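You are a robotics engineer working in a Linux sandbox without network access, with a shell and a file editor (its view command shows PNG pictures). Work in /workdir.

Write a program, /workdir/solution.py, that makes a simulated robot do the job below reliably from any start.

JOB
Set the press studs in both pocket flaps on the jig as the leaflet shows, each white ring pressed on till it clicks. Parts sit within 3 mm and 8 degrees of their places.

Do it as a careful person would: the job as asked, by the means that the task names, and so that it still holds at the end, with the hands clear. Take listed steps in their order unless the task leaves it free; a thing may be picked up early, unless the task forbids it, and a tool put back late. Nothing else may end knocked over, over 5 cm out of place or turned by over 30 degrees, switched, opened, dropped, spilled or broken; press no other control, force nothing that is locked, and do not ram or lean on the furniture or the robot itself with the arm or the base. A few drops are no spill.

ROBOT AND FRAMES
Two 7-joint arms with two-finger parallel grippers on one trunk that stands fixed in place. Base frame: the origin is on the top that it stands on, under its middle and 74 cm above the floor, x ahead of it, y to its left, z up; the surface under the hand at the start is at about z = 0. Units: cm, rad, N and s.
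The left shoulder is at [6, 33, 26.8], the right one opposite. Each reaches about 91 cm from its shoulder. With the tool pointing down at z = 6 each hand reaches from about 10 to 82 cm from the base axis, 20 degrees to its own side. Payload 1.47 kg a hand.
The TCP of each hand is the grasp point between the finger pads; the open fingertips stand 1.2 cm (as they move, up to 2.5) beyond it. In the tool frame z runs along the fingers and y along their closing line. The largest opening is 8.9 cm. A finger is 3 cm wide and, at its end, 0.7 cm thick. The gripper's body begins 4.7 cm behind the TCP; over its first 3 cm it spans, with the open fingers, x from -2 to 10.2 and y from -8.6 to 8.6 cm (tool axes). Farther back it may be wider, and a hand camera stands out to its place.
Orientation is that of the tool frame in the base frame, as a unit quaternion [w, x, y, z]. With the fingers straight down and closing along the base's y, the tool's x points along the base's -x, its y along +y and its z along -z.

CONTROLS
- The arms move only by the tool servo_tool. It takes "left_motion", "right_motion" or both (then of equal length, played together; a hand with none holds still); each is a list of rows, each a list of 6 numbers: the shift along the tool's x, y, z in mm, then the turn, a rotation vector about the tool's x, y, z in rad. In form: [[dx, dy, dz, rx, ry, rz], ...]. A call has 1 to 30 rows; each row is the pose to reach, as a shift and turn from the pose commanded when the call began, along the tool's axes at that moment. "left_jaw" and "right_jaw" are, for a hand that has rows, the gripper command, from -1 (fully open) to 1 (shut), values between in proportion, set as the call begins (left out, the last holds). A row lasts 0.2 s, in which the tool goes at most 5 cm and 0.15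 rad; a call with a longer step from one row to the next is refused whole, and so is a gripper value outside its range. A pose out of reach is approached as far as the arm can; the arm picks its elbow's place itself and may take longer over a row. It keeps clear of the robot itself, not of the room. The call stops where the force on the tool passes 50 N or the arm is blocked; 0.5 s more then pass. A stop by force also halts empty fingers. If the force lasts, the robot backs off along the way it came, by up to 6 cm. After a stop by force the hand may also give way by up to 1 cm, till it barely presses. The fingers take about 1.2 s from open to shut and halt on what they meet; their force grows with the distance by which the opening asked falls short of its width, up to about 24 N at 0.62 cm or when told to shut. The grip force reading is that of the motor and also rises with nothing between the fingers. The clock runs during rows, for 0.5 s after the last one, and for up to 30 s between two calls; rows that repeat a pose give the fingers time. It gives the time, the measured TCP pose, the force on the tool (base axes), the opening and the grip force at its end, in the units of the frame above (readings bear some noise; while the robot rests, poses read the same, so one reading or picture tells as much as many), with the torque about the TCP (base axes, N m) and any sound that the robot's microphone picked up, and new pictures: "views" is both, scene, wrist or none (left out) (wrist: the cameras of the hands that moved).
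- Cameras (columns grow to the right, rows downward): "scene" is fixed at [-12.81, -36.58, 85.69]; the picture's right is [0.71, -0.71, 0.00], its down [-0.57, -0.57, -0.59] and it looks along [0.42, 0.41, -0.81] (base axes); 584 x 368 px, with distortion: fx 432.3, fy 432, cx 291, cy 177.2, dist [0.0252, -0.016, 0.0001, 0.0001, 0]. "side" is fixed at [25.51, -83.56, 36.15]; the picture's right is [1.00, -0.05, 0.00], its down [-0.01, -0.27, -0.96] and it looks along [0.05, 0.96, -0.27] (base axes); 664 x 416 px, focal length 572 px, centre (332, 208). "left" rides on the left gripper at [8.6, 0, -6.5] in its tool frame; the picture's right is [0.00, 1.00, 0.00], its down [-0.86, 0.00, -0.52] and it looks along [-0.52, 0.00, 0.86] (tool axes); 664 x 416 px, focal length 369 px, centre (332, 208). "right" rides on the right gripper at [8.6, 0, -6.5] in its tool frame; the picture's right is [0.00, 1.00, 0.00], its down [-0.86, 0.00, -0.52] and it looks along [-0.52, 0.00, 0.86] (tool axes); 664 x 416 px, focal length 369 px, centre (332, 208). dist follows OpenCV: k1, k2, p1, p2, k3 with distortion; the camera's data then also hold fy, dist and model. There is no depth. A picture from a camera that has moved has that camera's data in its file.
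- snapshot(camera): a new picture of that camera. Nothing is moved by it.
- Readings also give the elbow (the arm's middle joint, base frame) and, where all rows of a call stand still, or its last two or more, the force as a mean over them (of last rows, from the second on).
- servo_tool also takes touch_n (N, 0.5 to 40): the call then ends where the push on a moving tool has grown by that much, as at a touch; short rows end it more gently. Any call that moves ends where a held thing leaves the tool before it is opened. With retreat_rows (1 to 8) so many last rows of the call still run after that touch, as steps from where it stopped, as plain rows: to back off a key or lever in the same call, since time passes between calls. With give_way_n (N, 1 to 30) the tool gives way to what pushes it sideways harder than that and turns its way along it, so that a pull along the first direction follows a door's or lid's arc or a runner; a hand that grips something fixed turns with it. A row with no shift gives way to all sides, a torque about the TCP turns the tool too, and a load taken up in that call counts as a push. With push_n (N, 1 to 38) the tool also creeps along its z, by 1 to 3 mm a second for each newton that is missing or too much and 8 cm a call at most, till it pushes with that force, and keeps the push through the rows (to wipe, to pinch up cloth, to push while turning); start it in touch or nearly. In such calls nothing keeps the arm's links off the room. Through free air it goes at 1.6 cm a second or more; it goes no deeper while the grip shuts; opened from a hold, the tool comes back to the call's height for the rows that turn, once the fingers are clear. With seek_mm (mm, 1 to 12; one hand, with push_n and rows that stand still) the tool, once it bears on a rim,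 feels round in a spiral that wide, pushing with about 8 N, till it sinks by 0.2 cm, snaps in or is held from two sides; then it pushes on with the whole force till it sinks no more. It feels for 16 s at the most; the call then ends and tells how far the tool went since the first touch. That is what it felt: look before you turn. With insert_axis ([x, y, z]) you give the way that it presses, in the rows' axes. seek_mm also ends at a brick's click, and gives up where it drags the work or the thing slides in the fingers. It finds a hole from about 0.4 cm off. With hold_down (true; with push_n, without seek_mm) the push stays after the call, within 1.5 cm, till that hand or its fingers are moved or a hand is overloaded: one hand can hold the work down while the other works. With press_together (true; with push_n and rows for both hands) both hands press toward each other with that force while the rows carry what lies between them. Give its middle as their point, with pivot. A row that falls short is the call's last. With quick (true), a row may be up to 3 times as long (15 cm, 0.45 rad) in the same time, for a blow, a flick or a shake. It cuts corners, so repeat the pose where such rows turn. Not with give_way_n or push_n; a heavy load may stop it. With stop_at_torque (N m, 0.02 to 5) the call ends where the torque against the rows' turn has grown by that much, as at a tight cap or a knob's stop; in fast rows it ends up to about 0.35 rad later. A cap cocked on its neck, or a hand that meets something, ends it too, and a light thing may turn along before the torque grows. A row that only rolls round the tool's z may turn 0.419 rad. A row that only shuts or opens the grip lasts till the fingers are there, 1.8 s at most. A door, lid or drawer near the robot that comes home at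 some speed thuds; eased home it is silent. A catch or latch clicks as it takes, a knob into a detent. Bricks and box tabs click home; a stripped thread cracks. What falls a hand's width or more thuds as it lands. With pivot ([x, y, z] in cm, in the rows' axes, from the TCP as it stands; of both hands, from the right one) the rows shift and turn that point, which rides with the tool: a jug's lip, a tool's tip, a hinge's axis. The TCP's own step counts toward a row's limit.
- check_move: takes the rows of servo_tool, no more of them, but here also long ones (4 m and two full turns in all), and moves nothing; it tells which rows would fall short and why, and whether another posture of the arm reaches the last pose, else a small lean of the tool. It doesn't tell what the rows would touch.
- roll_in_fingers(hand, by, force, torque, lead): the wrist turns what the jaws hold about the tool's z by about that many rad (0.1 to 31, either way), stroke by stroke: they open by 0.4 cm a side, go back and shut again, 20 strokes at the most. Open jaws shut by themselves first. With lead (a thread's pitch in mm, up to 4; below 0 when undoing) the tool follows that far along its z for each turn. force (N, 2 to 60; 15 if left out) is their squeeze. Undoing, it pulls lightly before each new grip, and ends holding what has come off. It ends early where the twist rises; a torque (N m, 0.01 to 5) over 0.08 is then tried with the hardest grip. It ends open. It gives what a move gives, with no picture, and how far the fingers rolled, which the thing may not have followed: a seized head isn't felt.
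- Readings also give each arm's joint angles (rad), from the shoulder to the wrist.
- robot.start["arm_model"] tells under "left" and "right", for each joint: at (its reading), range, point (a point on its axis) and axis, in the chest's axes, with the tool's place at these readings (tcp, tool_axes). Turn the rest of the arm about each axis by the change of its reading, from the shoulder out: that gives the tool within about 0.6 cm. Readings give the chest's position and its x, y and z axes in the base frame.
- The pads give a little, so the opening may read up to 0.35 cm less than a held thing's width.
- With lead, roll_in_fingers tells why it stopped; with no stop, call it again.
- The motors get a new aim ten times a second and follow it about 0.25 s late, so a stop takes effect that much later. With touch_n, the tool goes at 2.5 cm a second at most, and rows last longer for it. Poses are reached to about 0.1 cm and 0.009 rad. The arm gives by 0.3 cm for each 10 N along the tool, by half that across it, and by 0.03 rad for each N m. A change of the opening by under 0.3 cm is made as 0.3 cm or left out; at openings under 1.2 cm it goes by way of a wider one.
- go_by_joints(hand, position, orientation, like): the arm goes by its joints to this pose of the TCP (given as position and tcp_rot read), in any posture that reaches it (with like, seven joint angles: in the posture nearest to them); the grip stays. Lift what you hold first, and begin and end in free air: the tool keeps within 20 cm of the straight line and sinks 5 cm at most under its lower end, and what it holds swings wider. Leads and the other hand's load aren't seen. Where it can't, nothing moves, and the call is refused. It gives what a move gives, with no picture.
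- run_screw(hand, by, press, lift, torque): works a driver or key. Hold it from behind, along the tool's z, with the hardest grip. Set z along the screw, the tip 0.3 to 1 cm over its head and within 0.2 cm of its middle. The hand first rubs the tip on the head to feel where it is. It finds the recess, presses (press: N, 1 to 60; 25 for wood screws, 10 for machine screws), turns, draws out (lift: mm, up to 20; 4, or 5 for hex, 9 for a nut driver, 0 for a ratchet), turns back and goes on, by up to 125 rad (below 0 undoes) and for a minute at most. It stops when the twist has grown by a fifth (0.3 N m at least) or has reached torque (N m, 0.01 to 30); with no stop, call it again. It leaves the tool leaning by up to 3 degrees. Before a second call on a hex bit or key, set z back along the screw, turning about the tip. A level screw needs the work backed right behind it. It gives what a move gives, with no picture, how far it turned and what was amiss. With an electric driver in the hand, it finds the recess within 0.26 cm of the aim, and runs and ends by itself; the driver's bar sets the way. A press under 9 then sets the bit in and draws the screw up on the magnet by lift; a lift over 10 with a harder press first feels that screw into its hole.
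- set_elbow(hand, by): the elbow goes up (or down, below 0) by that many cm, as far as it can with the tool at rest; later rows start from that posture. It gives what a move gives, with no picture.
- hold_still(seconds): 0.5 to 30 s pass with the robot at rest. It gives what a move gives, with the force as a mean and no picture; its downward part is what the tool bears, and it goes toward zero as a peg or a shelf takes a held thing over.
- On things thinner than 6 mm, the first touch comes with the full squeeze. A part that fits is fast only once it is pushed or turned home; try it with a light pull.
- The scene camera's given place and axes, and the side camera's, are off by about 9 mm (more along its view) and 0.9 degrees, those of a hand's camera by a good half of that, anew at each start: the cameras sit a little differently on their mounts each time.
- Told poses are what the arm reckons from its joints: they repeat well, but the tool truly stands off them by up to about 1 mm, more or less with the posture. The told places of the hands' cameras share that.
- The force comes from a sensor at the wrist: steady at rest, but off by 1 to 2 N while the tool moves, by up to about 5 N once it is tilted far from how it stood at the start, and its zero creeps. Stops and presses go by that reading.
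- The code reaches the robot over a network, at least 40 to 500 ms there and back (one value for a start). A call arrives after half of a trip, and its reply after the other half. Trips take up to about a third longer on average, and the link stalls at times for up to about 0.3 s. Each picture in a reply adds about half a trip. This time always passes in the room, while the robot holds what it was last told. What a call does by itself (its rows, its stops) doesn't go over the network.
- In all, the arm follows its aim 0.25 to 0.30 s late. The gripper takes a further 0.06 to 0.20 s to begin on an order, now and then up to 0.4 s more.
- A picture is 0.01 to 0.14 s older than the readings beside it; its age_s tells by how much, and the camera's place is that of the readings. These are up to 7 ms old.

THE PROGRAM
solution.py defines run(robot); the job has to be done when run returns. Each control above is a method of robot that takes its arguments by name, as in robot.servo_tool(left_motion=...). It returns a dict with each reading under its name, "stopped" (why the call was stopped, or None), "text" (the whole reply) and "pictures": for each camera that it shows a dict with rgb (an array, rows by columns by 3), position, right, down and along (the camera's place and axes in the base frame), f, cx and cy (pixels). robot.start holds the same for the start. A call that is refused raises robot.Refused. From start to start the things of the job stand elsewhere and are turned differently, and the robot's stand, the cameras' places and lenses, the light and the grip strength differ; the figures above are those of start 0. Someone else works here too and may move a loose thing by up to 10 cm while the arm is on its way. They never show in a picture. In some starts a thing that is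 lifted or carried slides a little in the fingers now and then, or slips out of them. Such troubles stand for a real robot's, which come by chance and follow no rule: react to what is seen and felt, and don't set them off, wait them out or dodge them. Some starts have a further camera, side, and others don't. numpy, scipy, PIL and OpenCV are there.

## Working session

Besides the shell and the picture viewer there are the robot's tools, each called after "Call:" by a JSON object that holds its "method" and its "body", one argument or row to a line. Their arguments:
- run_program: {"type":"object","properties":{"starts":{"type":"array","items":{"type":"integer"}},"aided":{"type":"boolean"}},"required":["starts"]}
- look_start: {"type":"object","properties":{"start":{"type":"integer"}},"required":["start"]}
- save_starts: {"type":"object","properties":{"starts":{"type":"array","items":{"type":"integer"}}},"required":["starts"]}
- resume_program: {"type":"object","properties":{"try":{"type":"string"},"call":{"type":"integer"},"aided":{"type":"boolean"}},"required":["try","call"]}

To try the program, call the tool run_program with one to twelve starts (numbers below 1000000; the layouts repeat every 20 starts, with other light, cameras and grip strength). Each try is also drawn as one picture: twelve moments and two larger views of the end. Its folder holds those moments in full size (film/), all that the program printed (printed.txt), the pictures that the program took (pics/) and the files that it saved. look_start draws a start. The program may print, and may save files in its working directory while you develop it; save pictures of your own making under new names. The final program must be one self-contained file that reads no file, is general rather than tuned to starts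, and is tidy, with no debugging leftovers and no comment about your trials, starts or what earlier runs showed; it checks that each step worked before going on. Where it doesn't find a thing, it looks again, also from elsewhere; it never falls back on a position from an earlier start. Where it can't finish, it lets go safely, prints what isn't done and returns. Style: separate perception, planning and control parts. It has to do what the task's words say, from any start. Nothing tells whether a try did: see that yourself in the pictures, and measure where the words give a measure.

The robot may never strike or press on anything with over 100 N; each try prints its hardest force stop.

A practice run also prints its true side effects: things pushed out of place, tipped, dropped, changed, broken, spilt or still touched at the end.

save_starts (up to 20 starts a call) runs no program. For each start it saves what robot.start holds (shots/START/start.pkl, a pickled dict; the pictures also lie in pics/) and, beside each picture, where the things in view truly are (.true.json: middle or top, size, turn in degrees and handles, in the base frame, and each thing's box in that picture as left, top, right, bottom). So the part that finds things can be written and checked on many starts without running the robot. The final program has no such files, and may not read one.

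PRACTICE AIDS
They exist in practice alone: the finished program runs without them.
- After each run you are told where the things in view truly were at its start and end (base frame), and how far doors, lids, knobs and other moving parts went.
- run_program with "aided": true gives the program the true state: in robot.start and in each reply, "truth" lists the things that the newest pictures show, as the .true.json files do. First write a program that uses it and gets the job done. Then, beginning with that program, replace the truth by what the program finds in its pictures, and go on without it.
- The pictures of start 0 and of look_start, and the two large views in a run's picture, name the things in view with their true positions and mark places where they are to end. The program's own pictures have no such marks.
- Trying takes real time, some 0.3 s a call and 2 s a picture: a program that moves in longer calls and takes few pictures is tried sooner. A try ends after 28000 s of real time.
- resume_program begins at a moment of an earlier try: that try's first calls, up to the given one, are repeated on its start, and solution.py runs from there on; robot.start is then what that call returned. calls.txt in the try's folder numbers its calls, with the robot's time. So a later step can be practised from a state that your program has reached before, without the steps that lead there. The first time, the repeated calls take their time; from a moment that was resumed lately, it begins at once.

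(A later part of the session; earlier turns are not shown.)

```bash
cd /workdir && python3 -c "
import json,glob,pickle
for s in range(20):
    th={}
    for f in glob.glob(f'shots/{s}/pics/*.true.json'):
        for t in json.load(open(f))['things']:
            th[(t['name'],tuple(t['centre']))]=t
    d=pickle.load(open(f'shots/{s}/start.pkl','rb'))
    print('START',s, list(d['pictures']), d['left_position'], d['right_position'], d['chest position'], d['arm_model']['left']['point'][0])
    for k in sorted(th): 
        t=th[k]; print('   ',t['name'],t['centre'],t['size'],t['yaw'],t['tilt'],t['foot_top_z'])
"; python3 -c "
import cv2,scipy,numpy,PIL;print(cv2.__version__,scipy.__version__,numpy.__version__,PIL.__version__)"; python3 -c "import matplotlib"
```

```text
START 0 ['scene', 'right', 'left', 'side'] [41.42, 20.66, 30.47] [43.15, -16.68, 29.92] [0.01, -0.01, 26.8] [6.0, 33.0, 0.0]
    press stud board [31.2, -4.5, 1.2] [60.0, 32.0, 2.3] -90.0 0 [0.0, 2.3]
    press stud leaflet [58.9, -5.2, 13.3] [42.0, 19.3, 26.5] -91.0 0 [0.0, 26.5]
    sewn pocket flap [37.2, -23.5, 2.4] [13.5, 5.9, 0.2] -93.0 0 [2.3, 2.6]
    sewn pocket flap [37.2, 14.5, 2.4] [13.5, 5.9, 0.2] -87.0 0 [2.3, 2.6]
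    stud cap [11.2, -12.9, 0.7] [2.0, 2.0, 1.4] 34.0 0 [0.0, 1.4]
    stud cap [19.3, 22.8, 1.6] [2.0, 2.0, 1.4] 38.0 0 [0.9, 2.3]
    stud cap [26.7, 17.0, 2.4] [2.0, 2.0, 1.4] -90.0 0 [1.7, 3.1]
    stud cap [43.7, 13.9, 1.6] [2.0, 2.0, 1.4] 101.0 0 [0.9, 2.3]
    stud jig [26.2, -4.5, 2.5] [17.0, 17.6, 3.2] -90.0 0 [0.9, 4.2]
    stud ring [20.7, -26.0, 1.9] [1.9, 1.9, 0.8] -90.0 0 [1.5, 2.3]
    stud ring [20.7, -20.0, 1.9] [1.9, 1.9, 0.8] -90.0 0 [1.5, 2.3]
    stud ring [26.7, -26.0, 1.9] [1.9, 1.9, 0.8] -90.0 0 [1.5, 2.3]
    stud ring [26.7, -20.0, 1.9] [1.9, 1.9, 0.8] -90.0 0 [1.5, 2.3]
START 1 ['scene', 'right', 'left', 'side'] [41.0, 21.45, 25.41] [36.84, -13.24, 30.28] [0.01, 0.01, 26.81] [6.0, 33.0, 0.0]
    press stud board [31.2, -4.5, 1.2] [60.0, 32.0, 2.3] -90.0 0 [0.0, 2.3]
    press stud leaflet [58.7, -4.5, 13.3] [42.0, 19.3, 26.5] -90.0 0 [0.0, 26.5]
    sewn pocket flap [37.2, -23.5, 2.4] [13.5, 5.9, 0.2] -93.0 0 [2.3, 2.6]
    sewn pocket flap [37.2, 14.5, 2.4] [13.5, 5.9, 0.2] -87.0 0 [2.3, 2.6]
    stud cap [11.7, 8.9, 0.7] [2.0, 2.0, 1.4] 110.0 0 [0.0, 1.4]
    stud cap [23.3, 14.8, 1.6] [2.0, 2.0, 1.4] -80.0 0 [0.9, 2.3]
    stud cap [29.5, 12.4, 1.6] [2.0, 2.0, 1.4] -6.0 0 [0.9, 2.3]
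    stud cap [43.0, -5.5, 1.6] [2.0, 2.0, 1.4] 173.0 0 [0.9, 2.3]
    stud jig [26.2, -4.5, 2.5] [17.0, 17.6, 3.2] -90.0 0 [0.9, 4.2]
    stud ring [20.7, -26.0, 1.9] [1.9, 1.9, 0.8] -90.0 0 [1.5, 2.3]
    stud ring [20.7, -20.0, 1.9] [1.9, 1.9, 0.8] -90.0 0 [1.5, 2.3]
    stud ring [26.7, -26.0, 1.9] [1.9, 1.9, 0.8] -90.0 0 [1.5, 2.3]
    stud ring [26.7, -20.0, 1.9] [1.9, 1.9, 0.8] -90.0 0 [1.5, 2.3]
START 2 ['scene', 'right', 'left', 'side'] [44.64, 24.98, 30.52] [44.07, -13.96, 27.71] [0.0, 0.0, 26.79] [6.0, 33.0, 0.0]
    press stud board [36.2, 0.5, 1.2] [60.0, 32.0, 2.3] -90.0 0 [0.0, 2.3]
    press stud leaflet [63.5, 1.5, 13.3] [42.0, 19.3, 26.5] -90.0 0 [0.0, 26.5]
    sewn pocket flap [42.2, -18.5, 2.4] [13.5, 5.9, 0.2] -93.0 0 [2.3, 2.6]
    sewn pocket flap [42.2, 19.5, 2.4] [13.5, 5.9, 0.2] -87.0 0 [2.3, 2.6]
    stud cap [18.5, -0.7, 0.7] [2.0, 2.0, 1.4] -18.0 0 [0.0, 1.4]
    stud cap [28.6, 27.6, 1.6] [2.0, 2.0, 1.4] -31.0 0 [0.9, 2.3]
    stud cap [49.3, 10.3, 1.6] [2.0, 2.0, 1.4] 168.0 0 [0.9, 2.3]
    stud cap [49.3, 17.0, 1.6] [2.0, 2.0, 1.4] 178.0 0 [0.9, 2.3]
    stud jig [31.2, 0.5, 2.5] [17.0, 17.6, 3.2] -90.0 0 [0.9, 4.2]
    stud ring [25.7, -21.0, 1.9] [1.9, 1.9, 0.8] -90.0 0 [1.5, 2.3]
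    stud ring [25.7, -15.0, 1.9] [1.9, 1.9, 0.8] -90.0 0 [1.5, 2.3]
    stud ring [31.7, -21.0, 1.9] [1.9, 1.9, 0.8] -90.0 0 [1.5, 2.3]
    stud ring [31.7, -15.0, 1.9] [1.9, 1.9, 0.8] -90.0 0 [1.5, 2.3]
START 3 ['scene', 'right', 'left', 'side'] [37.55, 11.08, 29.4] [38.58, -25.64, 33.15] [-0.0, -0.0, 26.8] [6.0, 33.0, 0.0]
    press stud board [31.2, -4.5, 1.2] [60.0, 32.0, 2.3] -90.0 0 [0.0, 2.3]
    press stud leaflet [59.1, -3.1, 13.3] [42.0, 19.3, 26.5] -90.0 0 [0.0, 26.5]
    sewn pocket flap [37.2, -23.5, 2.4] [13.5, 5.9, 0.2] -93.0 0 [2.3, 2.6]
    sewn pocket flap [37.2, 14.5, 2.4] [13.5, 5.9, 0.2] -87.0 0 [2.3, 2.6]
    stud cap [17.7, 16.0, 1.6] [2.0, 2.0, 1.4] -172.0 0 [0.9, 2.3]
    stud cap [25.0, 17.5, 1.6] [2.0, 2.0, 1.4] 23.0 0 [0.9, 2.3]
    stud cap [38.8, 1.9, 1.6] [2.0, 2.0, 1.4] 1.0 0 [0.9, 2.3]
    stud cap [43.6, -6.1, 1.6] [2.0, 2.0, 1.4] -19.0 0 [0.9, 2.3]
    stud jig [26.2, -4.5, 2.5] [17.0, 17.6, 3.2] -90.0 0 [0.9, 4.2]
    stud ring [20.7, -26.0, 1.9] [1.9, 1.9, 0.8] -90.0 0 [1.5, 2.3]
    stud ring [20.7, -20.0, 1.9] [1.9, 1.9, 0.8] -90.0 0 [1.5, 2.3]
    stud ring [26.7, -26.0, 1.9] [1.9, 1.9, 0.8] -90.0 0 [1.5, 2.3]
    stud ring [26.7, -20.0, 1.9] [1.9, 1.9, 0.8] -90.0 0 [1.5, 2.3]
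START 4 ['scene', 'right', 'left', 'side'] [42.02, 19.46, 31.52] [37.32, -11.94, 30.59] [-0.02, -0.0, 26.8] [6.0, 33.0, 0.0]
    press stud board [36.2, -4.5, 1.2] [60.0, 32.0, 2.3] -90.0 0 [0.0, 2.3]
    press stud leaflet [63.7, -3.6, 13.3] [42.0, 19.3, 26.5] -91.0 0 [0.0, 26.5]
    sewn pocket flap [42.2, -23.5, 2.4] [13.5, 5.9, 0.2] -93.0 0 [2.3, 2.6]
    sewn pocket flap [42.2, 14.5, 2.4] [13.5, 5.9, 0.2] -87.0 0 [2.3, 2.6]
    stud cap [19.3, 17.8, 1.0] [2.0, 2.0, 1.4] 156.0 37 [-0.3, 2.3]
    stud cap [25.4, 23.8, 1.6] [2.0, 2.0, 1.4] -54.0 0 [0.9, 2.3]
    stud cap [32.5, 15.8, 2.0] [2.0, 2.0, 1.4] 32.0 43 [0.7, 3.2]
    stud cap [50.7, 14.2, 1.6] [2.0, 2.0, 1.4] 30.0 0 [0.9, 2.3]
    stud jig [31.2, -4.5, 2.5] [17.0, 17.6, 3.2] -90.0 0 [0.9, 4.2]
    stud ring [25.7, -26.0, 1.9] [1.9, 1.9, 0.8] -90.0 0 [1.5, 2.3]
    stud ring [25.7, -20.0, 1.9] [1.9, 1.9, 0.8] -90.0 0 [1.5, 2.3]
    stud ring [31.7, -26.0, 1.9] [1.9, 1.9, 0.8] -90.0 0 [1.5, 2.3]
    stud ring [31.7, -20.0, 1.9] [1.9, 1.9, 0.8] -90.0 0 [1.5, 2.3]
START 5 ['scene', 'right', 'left', 'side'] [38.89, 4.83, 30.84] [46.86, -30.53, 25.93] [0.0, -0.01, 26.81] [6.0, 33.0, 0.0]
    press stud board [36.2, -9.5, 1.2] [60.0, 32.0, 2.3] -90.0 0 [0.0, 2.3]
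    press stud leaflet [63.8, -8.7, 13.3] [42.0, 19.3, 26.5] -89.0 0 [0.0, 26.5]
    sewn pocket flap [42.2, -28.5, 2.4] [13.5, 5.9, 0.2] -93.0 0 [2.3, 2.6]
    sewn pocket flap [42.2, 9.5, 2.4] [13.5, 5.9, 0.2] -87.0 0 [2.3, 2.6]
    stud cap [16.5, 13.7, 0.7] [2.0, 2.0, 1.4] 118.0 0 [0.0, 1.4]
    stud cap [21.3, -25.9, 1.6] [2.0, 2.0, 1.4] 101.0 0 [0.9, 2.3]
    stud cap [46.3, -15.8, 1.6] [2.0, 2.0, 1.4] 68.0 0 [0.9, 2.3]
    stud cap [49.1, 1.1, 1.6] [2.0, 2.0, 1.4] 167.0 0 [0.9, 2.3]
    stud jig [31.2, -9.5, 2.5] [17.0, 17.6, 3.2] -90.0 0 [0.9, 4.2]
    stud ring [25.7, -31.0, 1.9] [1.9, 1.9, 0.8] -90.0 0 [1.5, 2.3]
    stud ring [25.7, -25.0, 1.9] [1.9, 1.9, 0.8] -90.0 0 [1.5, 2.3]
    stud ring [31.7, -31.0, 1.9] [1.9, 1.9, 0.8] -90.0 0 [1.5, 2.3]
    stud ring [31.7, -25.0, 1.9] [1.9, 1.9, 0.8] -90.0 0 [1.5, 2.3]
START 6 ['scene', 'right', 'left', 'side'] [38.27, 30.73, 30.79] [38.26, -8.31, 29.67] [-0.0, -0.0, 26.8] [6.0, 33.0, 0.0]
    press stud board [31.2, 0.5, 1.2] [60.0, 32.0, 2.3] -90.0 0 [0.0, 2.3]
    press stud leaflet [58.6, -0.2, 13.3] [42.0, 19.3, 26.5] -90.0 0 [0.0, 26.5]
    sewn pocket flap [37.2, -18.5, 2.4] [13.5, 5.9, 0.2] -93.0 0 [2.3, 2.6]
    sewn pocket flap [37.2, 19.5, 2.4] [13.5, 5.9, 0.2] -87.0 0 [2.3, 2.6]
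    stud cap [13.4, 5.0, 0.7] [2.0, 2.0, 1.4] 40.0 0 [0.0, 1.4]
    stud cap [17.1, 21.7, 1.6] [2.0, 2.0, 1.4] 28.0 0 [0.9, 2.3]
    stud cap [28.6, 20.8, 1.6] [2.0, 2.0, 1.4] 140.0 0 [0.9, 2.3]
    stud cap [44.8, 6.1, 1.6] [2.0, 2.0, 1.4] 151.0 0 [0.9, 2.3]
    stud jig [26.2, 0.5, 2.5] [17.0, 17.6, 3.2] -90.0 0 [0.9, 4.2]
    stud ring [20.7, -21.0, 1.9] [1.9, 1.9, 0.8] -90.0 0 [1.5, 2.3]
    stud ring [20.7, -15.0, 1.9] [1.9, 1.9, 0.8] -90.0 0 [1.5, 2.3]
    stud ring [26.7, -21.0, 1.9] [1.9, 1.9, 0.8] -90.0 0 [1.5, 2.3]
    stud ring [26.7, -15.0, 1.9] [1.9, 1.9, 0.8] -90.0 0 [1.5, 2.3]
START 7 ['scene', 'right', 'left', 'side'] [39.44, 24.23, 34.44] [37.85, -10.08, 29.35] [-0.01, -0.02, 26.81] [6.0, 33.0, 0.0]
    press stud board [36.2, 0.5, 1.2] [60.0, 32.0, 2.3] -90.0 0 [0.0, 2.3]
    press stud leaflet [63.7, 0.5, 13.3] [42.0, 19.3, 26.5] -90.0 0 [0.0, 26.5]
    sewn pocket flap [42.2, -18.5, 2.4] [13.5, 5.9, 0.2] -93.0 0 [2.3, 2.6]
    sewn pocket flap [42.2, 19.5, 2.4] [13.5, 5.9, 0.2] -87.0 0 [2.3, 2.6]
    stud cap [16.1, 10.9, 0.7] [2.0, 2.0, 1.4] 63.0 0 [0.0, 1.4]
    stud cap [31.1, 24.2, 1.6] [2.0, 2.0, 1.4] -145.0 0 [0.9, 2.3]
    stud cap [32.1, 20.2, 1.9] [2.0, 2.0, 1.4] -92.0 30 [0.7, 3.0]
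    stud cap [43.3, 9.8, 1.6] [2.0, 2.0, 1.4] -74.0 0 [0.9, 2.3]
    stud jig [31.2, 0.5, 2.5] [17.0, 17.6, 3.2] -90.0 0 [0.9, 4.2]
    stud ring [25.7, -21.0, 1.9] [1.9, 1.9, 0.8] -90.0 0 [1.5, 2.3]
    stud ring [25.7, -15.0, 1.9] [1.9, 1.9, 0.8] -90.0 0 [1.5, 2.3]
    stud ring [31.7, -21.0, 1.9] [1.9, 1.9, 0.8] -90.0 0 [1.5, 2.3]
    stud ring [31.7, -15.0, 1.9] [1.9, 1.9, 0.8] -90.0 0 [1.5, 2.3]
START 8 ['scene', 'right', 'left', 'side'] [38.57, 6.79, 28.15] [36.38, -28.69, 33.07] [-0.0, -0.0, 26.8] [6.0, 33.0, 0.0]
    press stud board [31.2, -9.5, 1.2] [60.0, 32.0, 2.3] -90.0 0 [0.0, 2.3]
    press stud leaflet [59.0, -9.8, 13.3] [42.0, 19.3, 26.5] -91.0 0 [0.0, 26.5]
    sewn pocket flap [37.2, -28.5, 2.4] [13.5, 5.9, 0.2] -93.0 0 [2.3, 2.6]
    sewn pocket flap [37.2, 9.5, 2.4] [13.5, 5.9, 0.2] -87.0 0 [2.3, 2.6]
    stud cap [13.3, 14.8, 0.5] [2.0, 2.0, 1.4] 174.0 131 [-0.8, 1.9]
    stud cap [24.2, 10.3, 1.6] [2.0, 2.0, 1.4] -81.0 0 [0.9, 2.3]
    stud cap [28.2, -20.8, 1.6] [2.0, 2.0, 1.4] -39.0 0 [0.9, 2.3]
    stud cap [40.0, -0.7, 1.6] [2.0, 2.0, 1.4] 66.0 0 [0.9, 2.3]
    stud jig [26.2, -9.5, 2.5] [17.0, 17.6, 3.2] -90.0 0 [0.9, 4.2]
    stud ring [20.7, -31.0, 1.9] [1.9, 1.9, 0.8] -90.0 0 [1.5, 2.3]
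    stud ring [20.7, -25.0, 1.9] [1.9, 1.9, 0.8] -90.0 0 [1.5, 2.3]
    stud ring [26.7, -31.0, 1.9] [1.9, 1.9, 0.8] -90.0 0 [1.5, 2.3]
    stud ring [26.7, -25.0, 1.9] [1.9, 1.9, 0.8] -90.0 0 [1.5, 2.3]
START 9 ['scene', 'right', 'left', 'side'] [44.81, 11.53, 25.64] [41.91, -31.04, 25.73] [-0.0, 0.0, 26.8] [6.0, 33.0, 0.0]
    press stud board [36.2, -9.5, 1.2] [60.0, 32.0, 2.3] -90.0 0 [0.0, 2.3]
    press stud leaflet [63.6, -8.2, 13.3] [42.0, 19.3, 26.5] -90.0 0 [0.0, 26.5]
    sewn pocket flap [42.2, -28.5, 2.4] [13.5, 5.9, 0.2] -93.0 0 [2.3, 2.6]
    sewn pocket flap [42.2, 9.5, 2.4] [13.5, 5.9, 0.2] -87.0 0 [2.3, 2.6]
    stud cap [16.5, -15.0, 0.7] [2.0, 2.0, 1.4] 130.0 0 [0.0, 1.4]
    stud cap [19.2, 16.7, 1.0] [2.0, 2.0, 1.4] 154.0 35 [-0.3, 2.3]
    stud cap [44.5, -2.3, 1.6] [2.0, 2.0, 1.4] 98.0 0 [0.9, 2.3]
    stud cap [46.0, -17.8, 1.6] [2.0, 2.0, 1.4] 83.0 0 [0.9, 2.3]
    stud jig [31.2, -9.5, 2.5] [17.0, 17.6, 3.2] -90.0 0 [0.9, 4.2]
    stud ring [25.7, -31.0, 1.9] [1.9, 1.9, 0.8] -90.0 0 [1.5, 2.3]
    stud ring [25.7, -25.0, 1.9] [1.9, 1.9, 0.8] -90.0 0 [1.5, 2.3]
    stud ring [31.7, -31.0, 1.9] [1.9, 1.9, 0.8] -90.0 0 [1.5, 2.3]
    stud ring [31.7, -25.0, 1.9] [1.9, 1.9, 0.8] -90.0 0 [1.5, 2.3]
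START 10 ['scene', 'right', 'left', 'side'] [36.28, 28.79, 31.92] [37.36, -11.8, 34.53] [-0.03, 0.0, 26.83] [6.0, 33.0, 0.0]
    press stud board [31.2, 0.5, 1.2] [60.0, 32.0, 2.3] -90.0 0 [0.0, 2.3]
    press stud leaflet [59.5, -2.2, 13.3] [42.0, 19.3, 26.5] -91.0 0 [0.0, 26.5]
    sewn pocket flap [37.2, -18.5, 2.4] [13.5, 5.9, 0.2] -93.0 0 [2.3, 2.6]
    sewn pocket flap [37.2, 19.5, 2.4] [13.5, 5.9, 0.2] -87.0 0 [2.3, 2.6]
    stud cap [16.2, 12.2, 1.6] [2.0, 2.0, 1.4] 33.0 0 [0.9, 2.3]
    stud cap [24.1, 22.0, 1.6] [2.0, 2.0, 1.4] -56.0 0 [0.9, 2.3]
    stud cap [29.8, 13.6, 1.6] [2.0, 2.0, 1.4] 16.0 0 [0.9, 2.3]
    stud cap [45.5, 22.3, 1.6] [2.0, 2.0, 1.4] 157.0 0 [0.9, 2.3]
    stud jig [26.2, 0.5, 2.5] [17.0, 17.6, 3.2] -90.0 0 [0.9, 4.2]
    stud ring [20.7, -21.0, 1.9] [1.9, 1.9, 0.8] -90.0 0 [1.5, 2.3]
    stud ring [20.7, -15.0, 1.9] [1.9, 1.9, 0.8] -90.0 0 [1.5, 2.3]
    stud ring [26.7, -21.0, 1.9] [1.9, 1.9, 0.8] -90.0 0 [1.5, 2.3]
    stud ring [26.7, -15.0, 1.9] [1.9, 1.9, 0.8] -90.0 0 [1.5, 2.3]
START 11 ['scene', 'right', 'left', 'side'] [38.74, 5.94, 28.27] [38.88, -25.13, 33.33] [0.01, 0.01, 26.81] [6.0, 33.0, 0.0]
    press stud board [31.2, -9.5, 1.2] [60.0, 32.0, 2.3] -90.0 0 [0.0, 2.3]
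    press stud leaflet [59.3, -5.9, 13.3] [42.0, 19.3, 26.5] -88.0 0 [0.0, 26.5]
    sewn pocket flap [37.2, -28.5, 2.4] [13.5, 5.9, 0.2] -93.0 0 [2.3, 2.6]
    sewn pocket flap [37.2, 9.5, 2.4] [13.5, 5.9, 0.2] -87.0 0 [2.3, 2.6]
    stud cap [17.9, 2.4, 1.6] [2.0, 2.0, 1.4] 131.0 0 [0.9, 2.3]
    stud cap [24.4, 17.3, 1.6] [2.0, 2.0, 1.4] -85.0 0 [0.9, 2.3]
    stud cap [45.7, -12.0, 1.6] [2.0, 2.0, 1.4] -176.0 0 [0.9, 2.3]
    stud cap [46.1, 0.0, 1.6] [2.0, 2.0, 1.4] 120.0 0 [0.9, 2.3]
    stud jig [26.2, -9.5, 2.5] [17.0, 17.6, 3.2] -90.0 0 [0.9, 4.2]
    stud ring [20.7, -31.0, 1.9] [1.9, 1.9, 0.8] -90.0 0 [1.5, 2.3]
    stud ring [20.7, -25.0, 1.9] [1.9, 1.9, 0.8] -90.0 0 [1.5, 2.3]
    stud ring [26.7, -31.0, 1.9] [1.9, 1.9, 0.8] -90.0 0 [1.5, 2.3]
    stud ring [26.7, -25.0, 1.9] [1.9, 1.9, 0.8] -90.0 0 [1.5, 2.3]
START 12 ['scene', 'right', 'left', 'side'] [41.96, 19.43, 27.97] [37.21, -12.18, 31.11] [0.01, -0.0, 26.8] [6.0, 33.0, 0.0]
    press stud board [36.2, 0.5, 1.2] [60.0, 32.0, 2.3] -90.0 0 [0.0, 2.3]
    press stud leaflet [64.8, 0.9, 13.3] [42.0, 19.3, 26.5] -91.0 0 [0.0, 26.5]
    sewn pocket flap [42.2, -18.5, 2.4] [13.5, 5.9, 0.2] -93.0 0 [2.3, 2.6]
    sewn pocket flap [42.2, 19.5, 2.4] [13.5, 5.9, 0.2] -87.0 0 [2.3, 2.6]
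    stud cap [17.0, 1.0, 0.7] [2.0, 2.0, 1.4] -26.0 0 [0.0, 1.4]
    stud cap [21.5, 13.5, 1.6] [2.0, 2.0, 1.4] 137.0 0 [0.9, 2.3]
    stud cap [44.6, 1.2, 1.6] [2.0, 2.0, 1.4] -95.0 0 [0.9, 2.3]
    stud cap [48.4, 9.9, 1.6] [2.0, 2.0, 1.4] 89.0 0 [0.9, 2.3]
    stud jig [31.2, 0.5, 2.5] [17.0, 17.6, 3.2] -90.0 0 [0.9, 4.2]
    stud ring [25.7, -21.0, 1.9] [1.9, 1.9, 0.8] -90.0 0 [1.5, 2.3]
    stud ring [25.7, -15.0, 1.9] [1.9, 1.9, 0.8] -90.0 0 [1.5, 2.3]
    stud ring [31.7, -21.0, 1.9] [1.9, 1.9, 0.8] -90.0 0 [1.5, 2.3]
    stud ring [31.7, -15.0, 1.9] [1.9, 1.9, 0.8] -90.0 0 [1.5, 2.3]
START 13 ['scene', 'right', 'left', 'side'] [39.5, 24.11, 34.07] [49.6, -8.81, 32.68] [-0.01, -0.01, 26.79] [6.0, 33.0, 0.0]
    press stud board [36.2, 5.5, 1.2] [60.0, 32.0, 2.3] -90.0 0 [0.0, 2.3]
    press stud leaflet [64.2, 3.9, 13.3] [42.0, 19.3, 26.5] -92.0 0 [0.0, 26.5]
    sewn pocket flap [42.2, -13.5, 2.4] [13.5, 5.9, 0.2] -93.0 0 [2.3, 2.6]
    sewn pocket flap [42.2, 24.5, 2.4] [13.5, 5.9, 0.2] -87.0 0 [2.3, 2.6]
    stud cap [18.6, -1.0, 0.7] [2.0, 2.0, 1.4] -102.0 0 [0.0, 1.4]
    stud cap [24.0, 24.2, 1.6] [2.0, 2.0, 1.4] -132.0 0 [0.9, 2.3]
    stud cap [36.2, 22.9, 1.6] [2.0, 2.0, 1.4] 121.0 0 [0.9, 2.3]
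    stud cap [45.4, 10.5, 1.6] [2.0, 2.0, 1.4] 8.0 0 [0.9, 2.3]
    stud jig [31.2, 5.5, 2.5] [17.0, 17.6, 3.2] -90.0 0 [0.9, 4.2]
    stud ring [25.7, -16.0, 1.9] [1.9, 1.9, 0.8] -90.0 0 [1.5, 2.3]
    stud ring [25.7, -10.0, 1.9] [1.9, 1.9, 0.8] -90.0 0 [1.5, 2.3]
    stud ring [31.7, -16.0, 1.9] [1.9, 1.9, 0.8] -90.0 0 [1.5, 2.3]
    stud ring [31.7, -10.0, 1.9] [1.9, 1.9, 0.8] -90.0 0 [1.5, 2.3]
START 14 ['scene', 'right', 'left', 'side'] [43.21, 16.54, 28.0] [43.45, -15.94, 30.03] [0.01, -0.0, 26.79] [6.0, 33.0, 0.0]
    press stud board [31.2, -4.5, 1.2] [60.0, 32.0, 2.3] -90.0 0 [0.0, 2.3]
    press stud leaflet [59.0, -5.6, 13.3] [42.0, 19.3, 26.5] -89.0 0 [0.0, 26.5]
    sewn pocket flap [37.2, -23.5, 2.4] [13.5, 5.9, 0.2] -93.0 0 [2.3, 2.6]
    sewn pocket flap [37.2, 14.5, 2.4] [13.5, 5.9, 0.2] -87.0 0 [2.3, 2.6]
    stud cap [12.8, -2.8, 0.7] [2.0, 2.0, 1.4] 101.0 0 [0.0, 1.4]
    stud cap [24.6, 24.4, 1.6] [2.0, 2.0, 1.4] -172.0 0 [0.9, 2.3]
    stud cap [29.4, 11.1, 1.6] [2.0, 2.0, 1.4] 109.0 0 [0.9, 2.3]
    stud cap [40.2, 0.6, 1.6] [2.0, 2.0, 1.4] -132.0 0 [0.9, 2.3]
    stud jig [26.2, -4.5, 2.5] [17.0, 17.6, 3.2] -90.0 0 [0.9, 4.2]
    stud ring [20.7, -26.0, 1.9] [1.9, 1.9, 0.8] -90.0 0 [1.5, 2.3]
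    stud ring [20.7, -20.0, 1.9] [1.9, 1.9, 0.8] -90.0 0 [1.5, 2.3]
    stud ring [26.7, -26.0, 1.9] [1.9, 1.9, 0.8] -90.0 0 [1.5, 2.3]
    stud ring [26.7, -20.0, 1.9] [1.9, 1.9, 0.8] -90.0 0 [1.5, 2.3]
START 15 ['scene', 'right', 'left', 'side'] [35.61, 29.52, 33.97] [52.85, -6.07, 27.58] [-0.01, -0.01, 26.78] [6.0, 33.0, 0.0]
    press stud board [36.2, 5.5, 1.2] [60.0, 32.0, 2.3] -90.0 0 [0.0, 2.3]
    press stud leaflet [64.2, 4.1, 13.3] [42.0, 19.3, 26.5] -91.0 0 [0.0, 26.5]
    sewn pocket flap [42.2, -13.5, 2.4] [13.5, 5.9, 0.2] -93.0 0 [2.3, 2.6]
    sewn pocket flap [42.2, 24.5, 2.4] [13.5, 5.9, 0.2] -87.0 0 [2.3, 2.6]
    stud cap [25.8, 31.0, 1.6] [2.0, 2.0, 1.4] -117.0 0 [0.9, 2.3]
    stud cap [30.4, 33.8, 1.6] [2.0, 2.0, 1.4] 77.0 0 [0.9, 2.3]
    stud cap [49.4, 13.2, 1.6] [2.0, 2.0, 1.4] -99.0 0 [0.9, 2.3]
    stud cap [49.6, 20.4, 1.6] [2.0, 2.0, 1.4] -149.0 0 [0.9, 2.3]
    stud jig [31.2, 5.5, 2.5] [17.0, 17.6, 3.2] -90.0 0 [0.9, 4.2]
    stud ring [25.7, -16.0, 1.9] [1.9, 1.9, 0.8] -90.0 0 [1.5, 2.3]
    stud ring [25.7, -10.0, 1.9] [1.9, 1.9, 0.8] -90.0 0 [1.5, 2.3]
    stud ring [31.7, -16.0, 1.9] [1.9, 1.9, 0.8] -90.0 0 [1.5, 2.3]
    stud ring [31.7, -10.0, 1.9] [1.9, 1.9, 0.8] -90.0 0 [1.5, 2.3]
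START 16 ['scene', 'right', 'left', 'side'] [38.67, 6.11, 32.36] [35.84, -29.31, 32.46] [0.0, 0.01, 26.8] [6.0, 33.0, 0.0]
    press stud board [36.2, -14.5, 1.2] [60.0, 32.0, 2.3] -90.0 0 [0.0, 2.3]
    press stud leaflet [64.6, -15.6, 13.3] [42.0, 19.3, 26.5] -89.0 0 [0.0, 26.5]
    sewn pocket flap [42.2, -33.5, 2.4] [13.5, 5.9, 0.2] -93.0 0 [2.3, 2.6]
    sewn pocket flap [42.2, 4.5, 2.4] [13.5, 5.9, 0.2] -87.0 0 [2.3, 2.6]
    stud cap [18.1, 6.3, 0.7] [2.0, 2.0, 1.4] 149.0 0 [0.0, 1.4]
    stud cap [19.1, -22.8, 0.7] [2.0, 2.0, 1.4] -34.0 0 [0.0, 1.4]
    stud cap [45.2, -11.2, 1.6] [2.0, 2.0, 1.4] 83.0 0 [0.9, 2.3]
    stud cap [51.4, 2.2, 1.6] [2.0, 2.0, 1.4] -163.0 0 [0.9, 2.3]
    stud jig [31.2, -14.5, 2.5] [17.0, 17.6, 3.2] -90.0 0 [0.9, 4.2]
    stud ring [25.7, -36.0, 1.9] [1.9, 1.9, 0.8] -90.0 0 [1.5, 2.3]
    stud ring [25.7, -30.0, 1.9] [1.9, 1.9, 0.8] -90.0 0 [1.5, 2.3]
    stud ring [31.7, -36.0, 1.9] [1.9, 1.9, 0.8] -90.0 0 [1.5, 2.3]
    stud ring [31.7, -30.0, 1.9] [1.9, 1.9, 0.8] -90.0 0 [1.5, 2.3]
START 17 ['scene', 'right', 'left', 'side'] [38.03, 9.29, 32.28] [36.21, -14.89, 33.72] [0.01, 0.01, 26.8] [6.0, 33.0, 0.0]
    press stud board [36.2, 0.5, 1.2] [60.0, 32.0, 2.3] -90.0 0 [0.0, 2.3]
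    press stud leaflet [64.2, -3.3, 13.3] [42.0, 19.3, 26.5] -91.0 0 [0.0, 26.5]
    sewn pocket flap [42.2, -18.5, 2.4] [13.5, 5.9, 0.2] -93.0 0 [2.3, 2.6]
    sewn pocket flap [42.2, 19.5, 2.4] [13.5, 5.9, 0.2] -87.0 0 [2.3, 2.6]
    stud cap [16.6, -6.2, 0.7] [2.0, 2.0, 1.4] 104.0 0 [0.0, 1.4]
    stud cap [19.2, -15.2, 1.0] [2.0, 2.0, 1.4] 40.0 38 [-0.4, 2.4]
    stud cap [46.4, -2.8, 1.6] [2.0, 2.0, 1.4] 147.0 0 [0.9, 2.3]
    stud cap [49.5, 3.8, 1.6] [2.0, 2.0, 1.4] 51.0 0 [0.9, 2.3]
    stud jig [31.2, 0.5, 2.5] [17.0, 17.6, 3.2] -90.0 0 [0.9, 4.2]
    stud ring [25.7, -21.0, 1.9] [1.9, 1.9, 0.8] -90.0 0 [1.5, 2.3]
    stud ring [25.7, -15.0, 1.9] [1.9, 1.9, 0.8] -90.0 0 [1.5, 2.3]
    stud ring [31.7, -21.0, 1.9] [1.9, 1.9, 0.8] -90.0 0 [1.5, 2.3]
    stud ring [31.7, -15.0, 1.9] [1.9, 1.9, 0.8] -90.0 0 [1.5, 2.3]
START 18 ['scene', 'right', 'left', 'side'] [36.04, 15.35, 34.85] [37.78, -10.36, 30.68] [-0.01, 0.01, 26.81] [6.0, 33.0, 0.0]
    press stud board [36.2, 0.5, 1.2] [60.0, 32.0, 2.3] -90.0 0 [0.0, 2.3]
    press stud leaflet [63.7, 0.5, 13.3] [42.0, 19.3, 26.5] -90.0 0 [0.0, 26.5]
    sewn pocket flap [42.2, -18.5, 2.4] [13.5, 5.9, 0.2] -93.0 0 [2.3, 2.6]
    sewn pocket flap [42.2, 19.5, 2.4] [13.5, 5.9, 0.2] -87.0 0 [2.3, 2.6]
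    stud cap [18.8, 13.2, 0.7] [2.0, 2.0, 1.4] -16.0 0 [0.0, 1.4]
    stud cap [19.0, 26.9, 0.7] [2.0, 2.0, 1.4] -54.0 0 [0.0, 1.4]
    stud cap [31.4, 13.1, 1.6] [2.0, 2.0, 1.4] 66.0 0 [0.9, 2.3]
    stud cap [51.4, 3.7, 1.6] [2.0, 2.0, 1.4] 23.0 0 [0.9, 2.3]
    stud jig [31.2, 0.5, 2.5] [17.0, 17.6, 3.2] -90.0 0 [0.9, 4.2]
    stud ring [25.7, -21.0, 1.9] [1.9, 1.9, 0.8] -90.0 0 [1.5, 2.3]
    stud ring [25.7, -15.0, 1.9] [1.9, 1.9, 0.8] -90.0 0 [1.5, 2.3]
    stud ring [31.7, -21.0, 1.9] [1.9, 1.9, 0.8] -90.0 0 [1.5, 2.3]
    stud ring [31.7, -15.0, 1.9] [1.9, 1.9, 0.8] -90.0 0 [1.5, 2.3]
START 19 ['scene', 'right', 'left', 'side'] [38.64, 25.53, 35.24] [37.34, -11.64, 31.85] [0.0, -0.01, 26.8] [6.0, 33.0, 0.0]
    press stud board [36.2, 0.5, 1.2] [60.0, 32.0, 2.3] -90.0 0 [0.0, 2.3]
    press stud leaflet [64.4, -2.0, 13.3] [42.0, 19.3, 26.5] -91.0 0 [0.0, 26.5]
    sewn pocket flap [42.2, -18.5, 2.4] [13.5, 5.9, 0.2] -93.0 0 [2.3, 2.6]
    sewn pocket flap [42.2, 19.5, 2.4] [13.5, 5.9, 0.2] -87.0 0 [2.3, 2.6]
    stud cap [17.9, 15.5, 0.7] [2.0, 2.0, 1.4] -108.0 0 [0.0, 1.4]
    stud cap [25.1, 12.4, 1.6] [2.0, 2.0, 1.4] 100.0 0 [0.9, 2.3]
    stud cap [31.7, 22.0, 2.4] [2.0, 2.0, 1.4] -90.0 0 [1.7, 3.1]
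    stud cap [36.4, 20.3, 1.6] [2.0, 2.0, 1.4] -86.0 0 [0.9, 2.3]
    stud jig [31.2, 0.5, 2.5] [17.0, 17.6, 3.2] -90.0 0 [0.9, 4.2]
    stud ring [25.7, -21.0, 1.9] [1.9, 1.9, 0.8] -90.0 0 [1.5, 2.3]
    stud ring [25.7, -15.0, 1.9] [1.9, 1.9, 0.8] -90.0 0 [1.5, 2.3]
    stud ring [31.7, -21.0, 1.9] [1.9, 1.9, 0.8] -90.0 0 [1.5, 2.3]
    stud ring [31.7, -15.0, 1.9] [1.9, 1.9, 0.8] -90.0 0 [1.5, 2.3]
4.12.0 1.16.1 2.3.5 12.3.0Traceback (most recent call last):
  File "<string>", line 1, in <module>
    import matplotlib
ModuleNotFoundError: No module named 'matplotlib'
```

```bash
cd /workdir && mkdir -p tmp && python3 -c "
import pickle,cv2,numpy as np
d=pickle.load(open('shots/0/start.pkl','rb'))
for k,p in d['pictures'].items():
    print(k,{a:(b if a!='rgb' else b.shape) for a,b in p.items()})
im=d['pictures']['side']['rgb'][:,:,::-1]
cv2.imwrite('tmp/a.png',cv2.resize(im[100:416,170:664],None,fx=3,fy=3,interpolation=cv2.INTER_CUBIC))
im=d['pictures']['scene']['rgb'][:,:,::-1]
cv2.imwrite('tmp/b.png',cv2.resize(im[0:340,150:520],None,fx=3.5,fy=3.5,interpolation=cv2.INTER_CUBIC))
"
```

```text
scene {'position': array([-12.81, -36.58,  85.69]), 'right': array([ 0.7059, -0.7083,  0.    ]), 'down': array([-0.5739, -0.572 , -0.586 ]), 'along': array([ 0.4151,  0.4137, -0.8103]), 'f': 432.3, 'cx': 291.0, 'cy': 177.2, 'fy': 432.0, 'dist': array([ 0.0252, -0.016 ,  0.0001,  0.0001,  0.    ]), 'model': 'radial', 'age_s': 0.086, 'rgb': (368, 584, 3)}
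right {'position': array([ 34.56, -16.64,  36.37]), 'right': array([-1.4e-03,  1.0e+00, -9.0e-04]), 'down': array([0.8557, 0.0016, 0.5175]), 'along': array([ 5.175e-01, -1.000e-04, -8.557e-01]), 'f': 368.7, 'cx': 332.0, 'cy': 208.0, 'age_s': 0.029, 'rgb': (416, 664, 3)}
left {'position': array([32.72, 20.68, 37.  ]), 'right': array([-3.e-04,  1.e+00,  7.e-04]), 'down': array([ 8.561e-01, -1.000e-04,  5.168e-01]), 'along': array([ 5.168e-01,  6.000e-04, -8.561e-01]), 'f': 368.7, 'cx': 332.0, 'cy': 208.0, 'age_s': 0.032, 'rgb': (416, 664, 3)}
side {'position': array([ 25.51, -83.56,  36.15]), 'right': array([ 0.9986, -0.0535,  0.    ]), 'down': array([-0.0144, -0.2693, -0.9629]), 'along': array([ 0.0516,  0.9616, -0.2697]), 'f': 571.5, 'cx': 332.0, 'cy': 208.0, 'age_s': 0.115, 'rgb': (416, 664, 3)}
```

View /workdir/tmp/a.png

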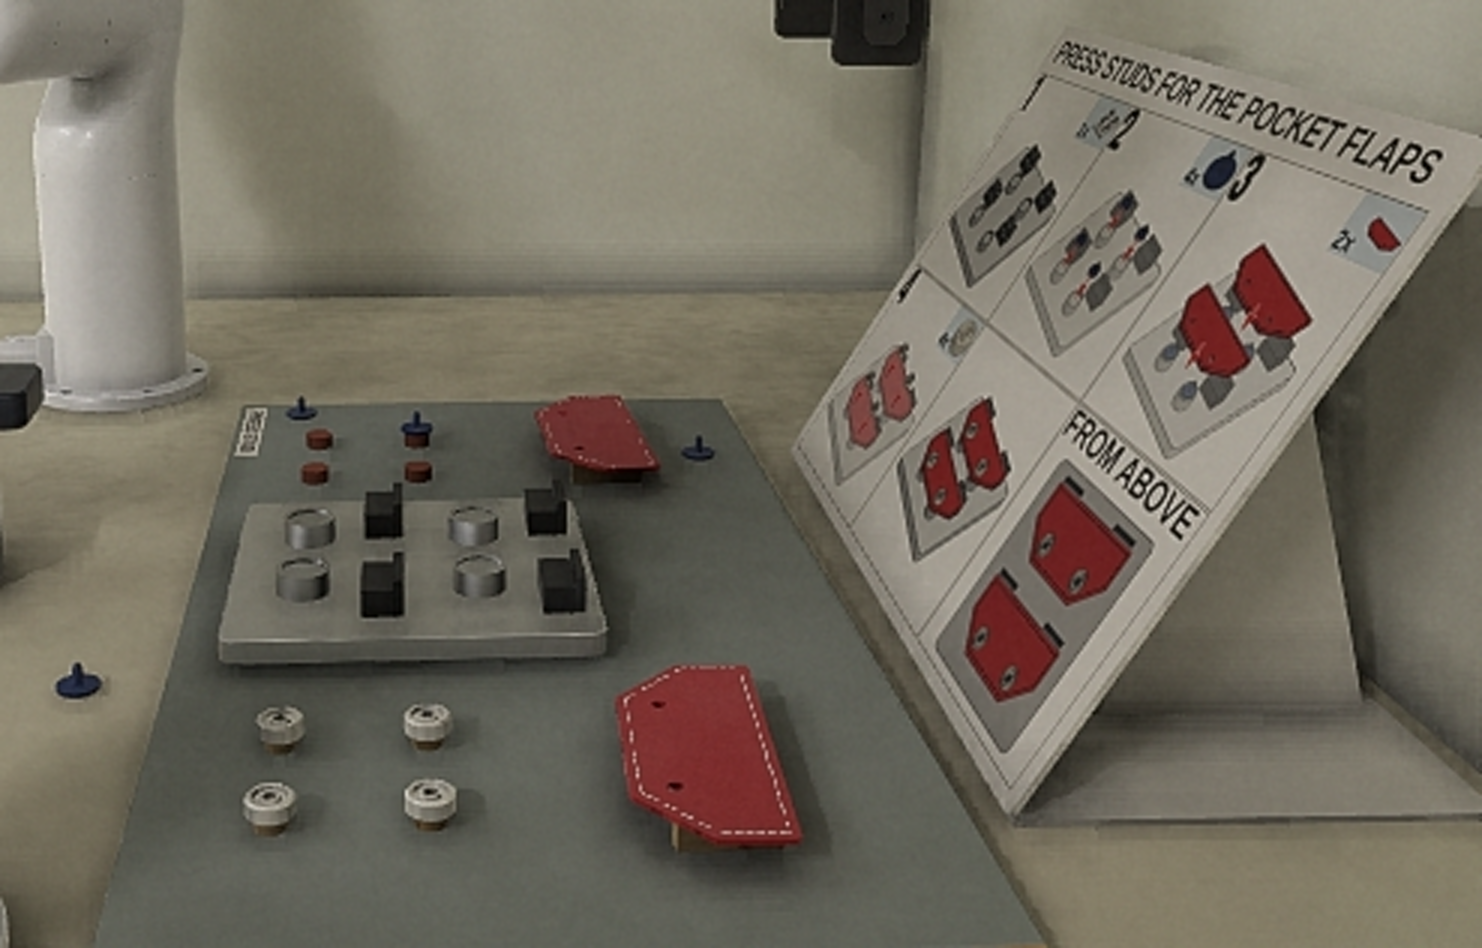

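View /workdir/tmp/b.png

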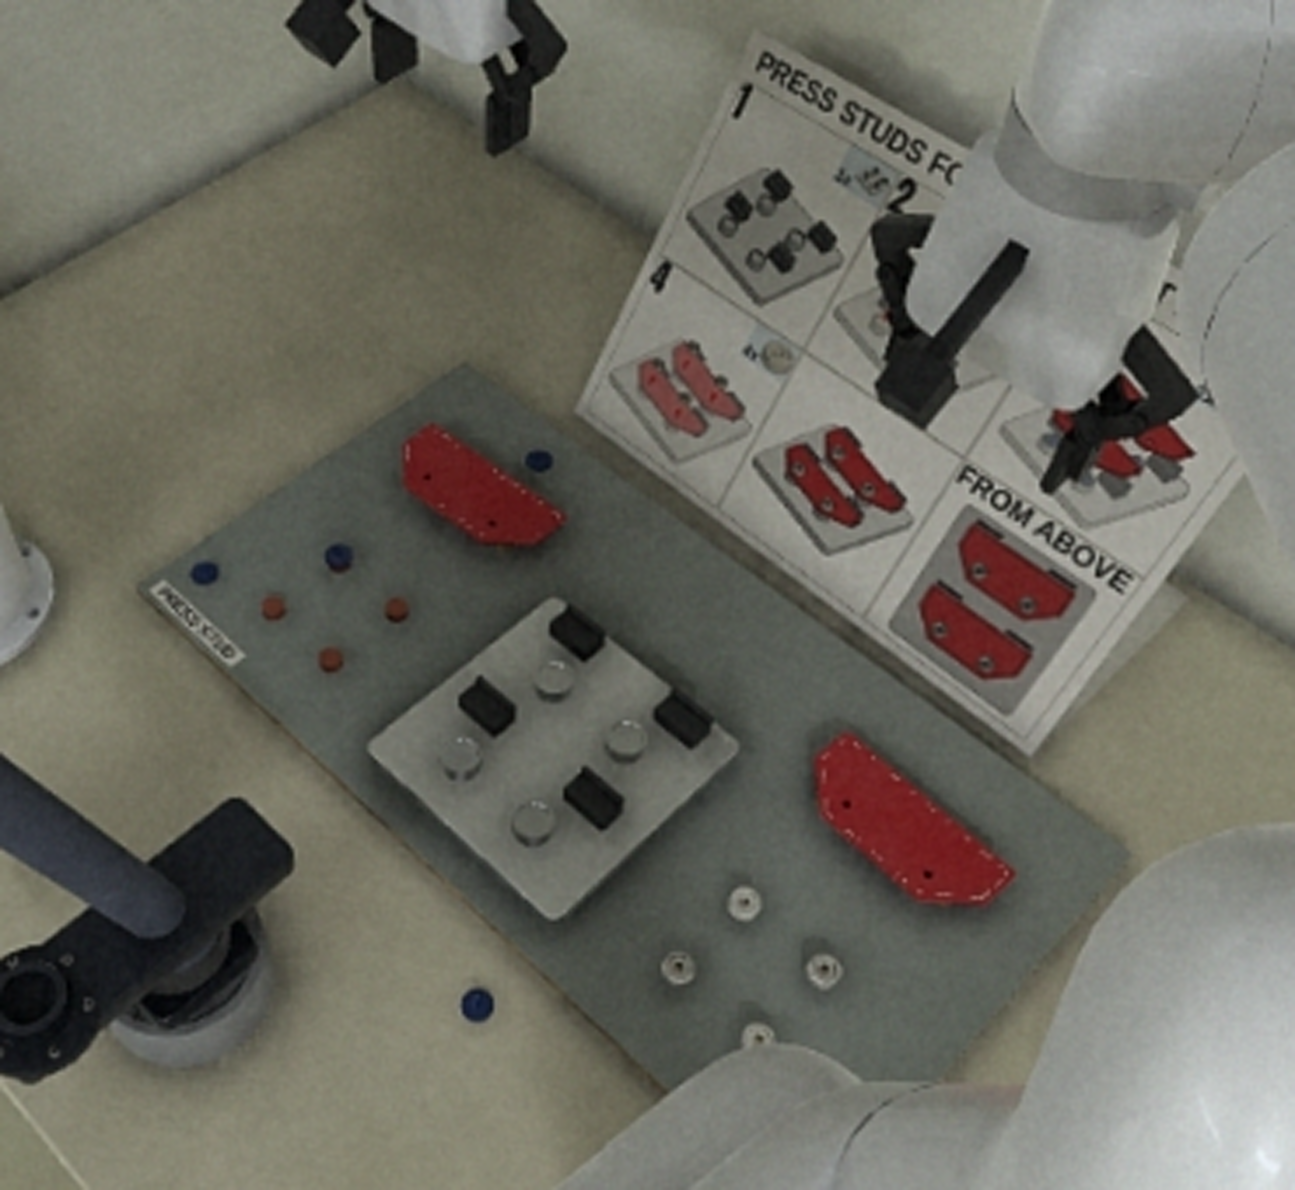

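```bash
cd /workdir && mkdir -p dev && cat > dev/base.py <<'EOF'
import numpy as np, cv2, pickle, os
from scipy.spatial.transform import Rotation as Rot

DOWN = np.array([[-1., 0, 0], [0, 1, 0], [0, 0, -1]])
def Rz(a): return Rot.from_rotvec([0, 0, a]).as_matrix()
def Ry(a): return Rot.from_rotvec([0, a, 0]).as_matrix()
def Rx(a): return Rot.from_rotvec([a, 0, 0]).as_matrix()
def quat_R(q): return Rot.from_quat([q[1], q[2], q[3], q[0]]).as_matrix()

class Bot:
    def __init__(s, robot):
        s.r = robot; s.last = robot.start; s.log = []
    def pose(s, h):
        return np.array(s.last[h + '_position'], float), quat_R(s.last[h + '_tcp_rot'])
    def rows(s, h, p, R, step=4.0, turn=0.13):
        p0, R0 = s.pose(h)
        d = R0.T @ (np.asarray(p, float) - p0); w = Rot.from_matrix(R0.T @ R).as_rotvec()
        n = max(1, int(np.ceil(max(np.linalg.norm(d) / step, np.linalg.norm(w) / turn))))
        return [list(map(float, np.r_[d * 10, w] * (i + 1) / n)) for i in range(n)]
    def move(s, h, p, R=None, jaw=None, step=4.0, **kw):
        if R is None: R = s.pose(h)[1]
        while True:
            rows = s.rows(h, p, R, step)
            a = {h + '_motion': rows[:30]}
            if jaw is not None: a[h + '_jaw'] = jaw
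            s.last = s.r.servo_tool(**a, **kw)
            if len(rows) <= 30 or s.last['stopped']: break
        q, Q = s.pose(h)
        print('move', h, np.round(p, 2), '->', q, 'err', np.round(q - p, 2), round(float(np.linalg.norm(Rot.from_matrix(Q.T @ R).as_rotvec())), 4), s.last['stopped'], 'F', s.last[h + '_contact_force'], 't', s.last['clock'])
        return s.last
    def jaw(s, h, j, n=1):
        s.last = s.r.servo_tool(**{h + '_motion': [[0] * 6] * n, h + '_jaw': j})
        print('jaw', h, j, s.last[h + '_opening'], s.last[h + '_grasp_force'], 't', s.last['clock'])
    def snap(s, cam, tag=''):
        r = s.r.snapshot(camera=cam)
        rec = dict(r['pictures'][cam]); rec['tag'] = tag; rec['cam'] = cam
        rec['read'] = {k: v for k, v in s.last.items() if k not in ('pictures', 'arm_model')}
        rec['truth'] = r.get('truth')
        s.log.append(rec)
        return rec
    def save(s):
        pickle.dump(s.log, open('log.pkl', 'wb'))
EOF
cat > dev/ex1.py <<'EOF'
def run(robot):
    b = Bot(robot)
    print(os.getcwd(), os.listdir('.'))
    print(robot.start.get('truth'))
    try:
        b.move('right', [38, -25, 30], DOWN)
        b.move('left', [38, 3, 26], Ry(-0.5) @ DOWN); b.snap('left', 'leaf1')
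        r = robot.snapshot(camera='left'); print(r.keys()); print(r['text'])
        b.move('left', [46, 6, 20], Ry(-0.5) @ DOWN); b.snap('left', 'leaf2')
        b.move('left', [46, -8, 20], Ry(-0.5) @ DOWN); b.snap('left', 'leaf3')
        b.move('left', [44, 4, 12], Ry(-0.4) @ DOWN); b.snap('left', 'leaf4')
        b.move('left', [44, -8, 12], Ry(-0.4) @ DOWN); b.snap('left', 'leaf5')
        b.move('left', [30, -4.5, 20], DOWN)
        b.move('left', [26, -4.5, 14], DOWN); b.snap('left', 'jig1')
        b.move('left', [22, -4.5, 8], DOWN); b.snap('left', 'jig2')
        b.move('left', [30, -4.5, 8], DOWN); b.snap('left', 'jig3')
        b.move('left', [26, -4.5, 12], Rz(-np.pi/2) @ DOWN); b.snap('left', 'jig4')
        b.move('left', [26, -2, 8], Rz(-np.pi/2) @ Ry(-0.6) @ DOWN); b.snap('left', 'jig5')
        b.move('left', [26.7, 17, 14], DOWN); b.snap('left', 'cap1')
        b.move('left', [26.7, 17, 5.5], DOWN); b.snap('left', 'cap2')
        b.move('left', [37.2, 14.5, 9], DOWN); b.snap('left', 'flap1')
        b.move('left', [37.2, 19, 7], Rz(-np.pi/2) @ Ry(-0.7) @ DOWN); b.snap('left', 'flap2')
        b.move('left', [33, 14.5, 7], Ry(-0.7) @ DOWN); b.snap('left', 'flap3')
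        b.move('left', [33, 24, 20], DOWN)
        for j in (0, 0.4, 0.6, 0.8, 1):
            b.jaw('left', j); b.snap('left', 'jaw%.1f' % j)
        b.snap('side', 'closed')
        b.move('right', [26.7, -23, 10], DOWN); b.snap('right', 'ring1')
        b.move('right', [26.7, -20, 5], DOWN); b.snap('right', 'ring2')
        b.snap('side', 'open')
        b.move('right', [24, -20, 6], Ry(-0.6) @ DOWN); b.snap('right', 'ring3')
        b.move('right', [30, -20, 20], DOWN)
    finally:
        b.save()
EOF
cat dev/base.py dev/ex1.py > solution.py
```

```text
(no output)
```

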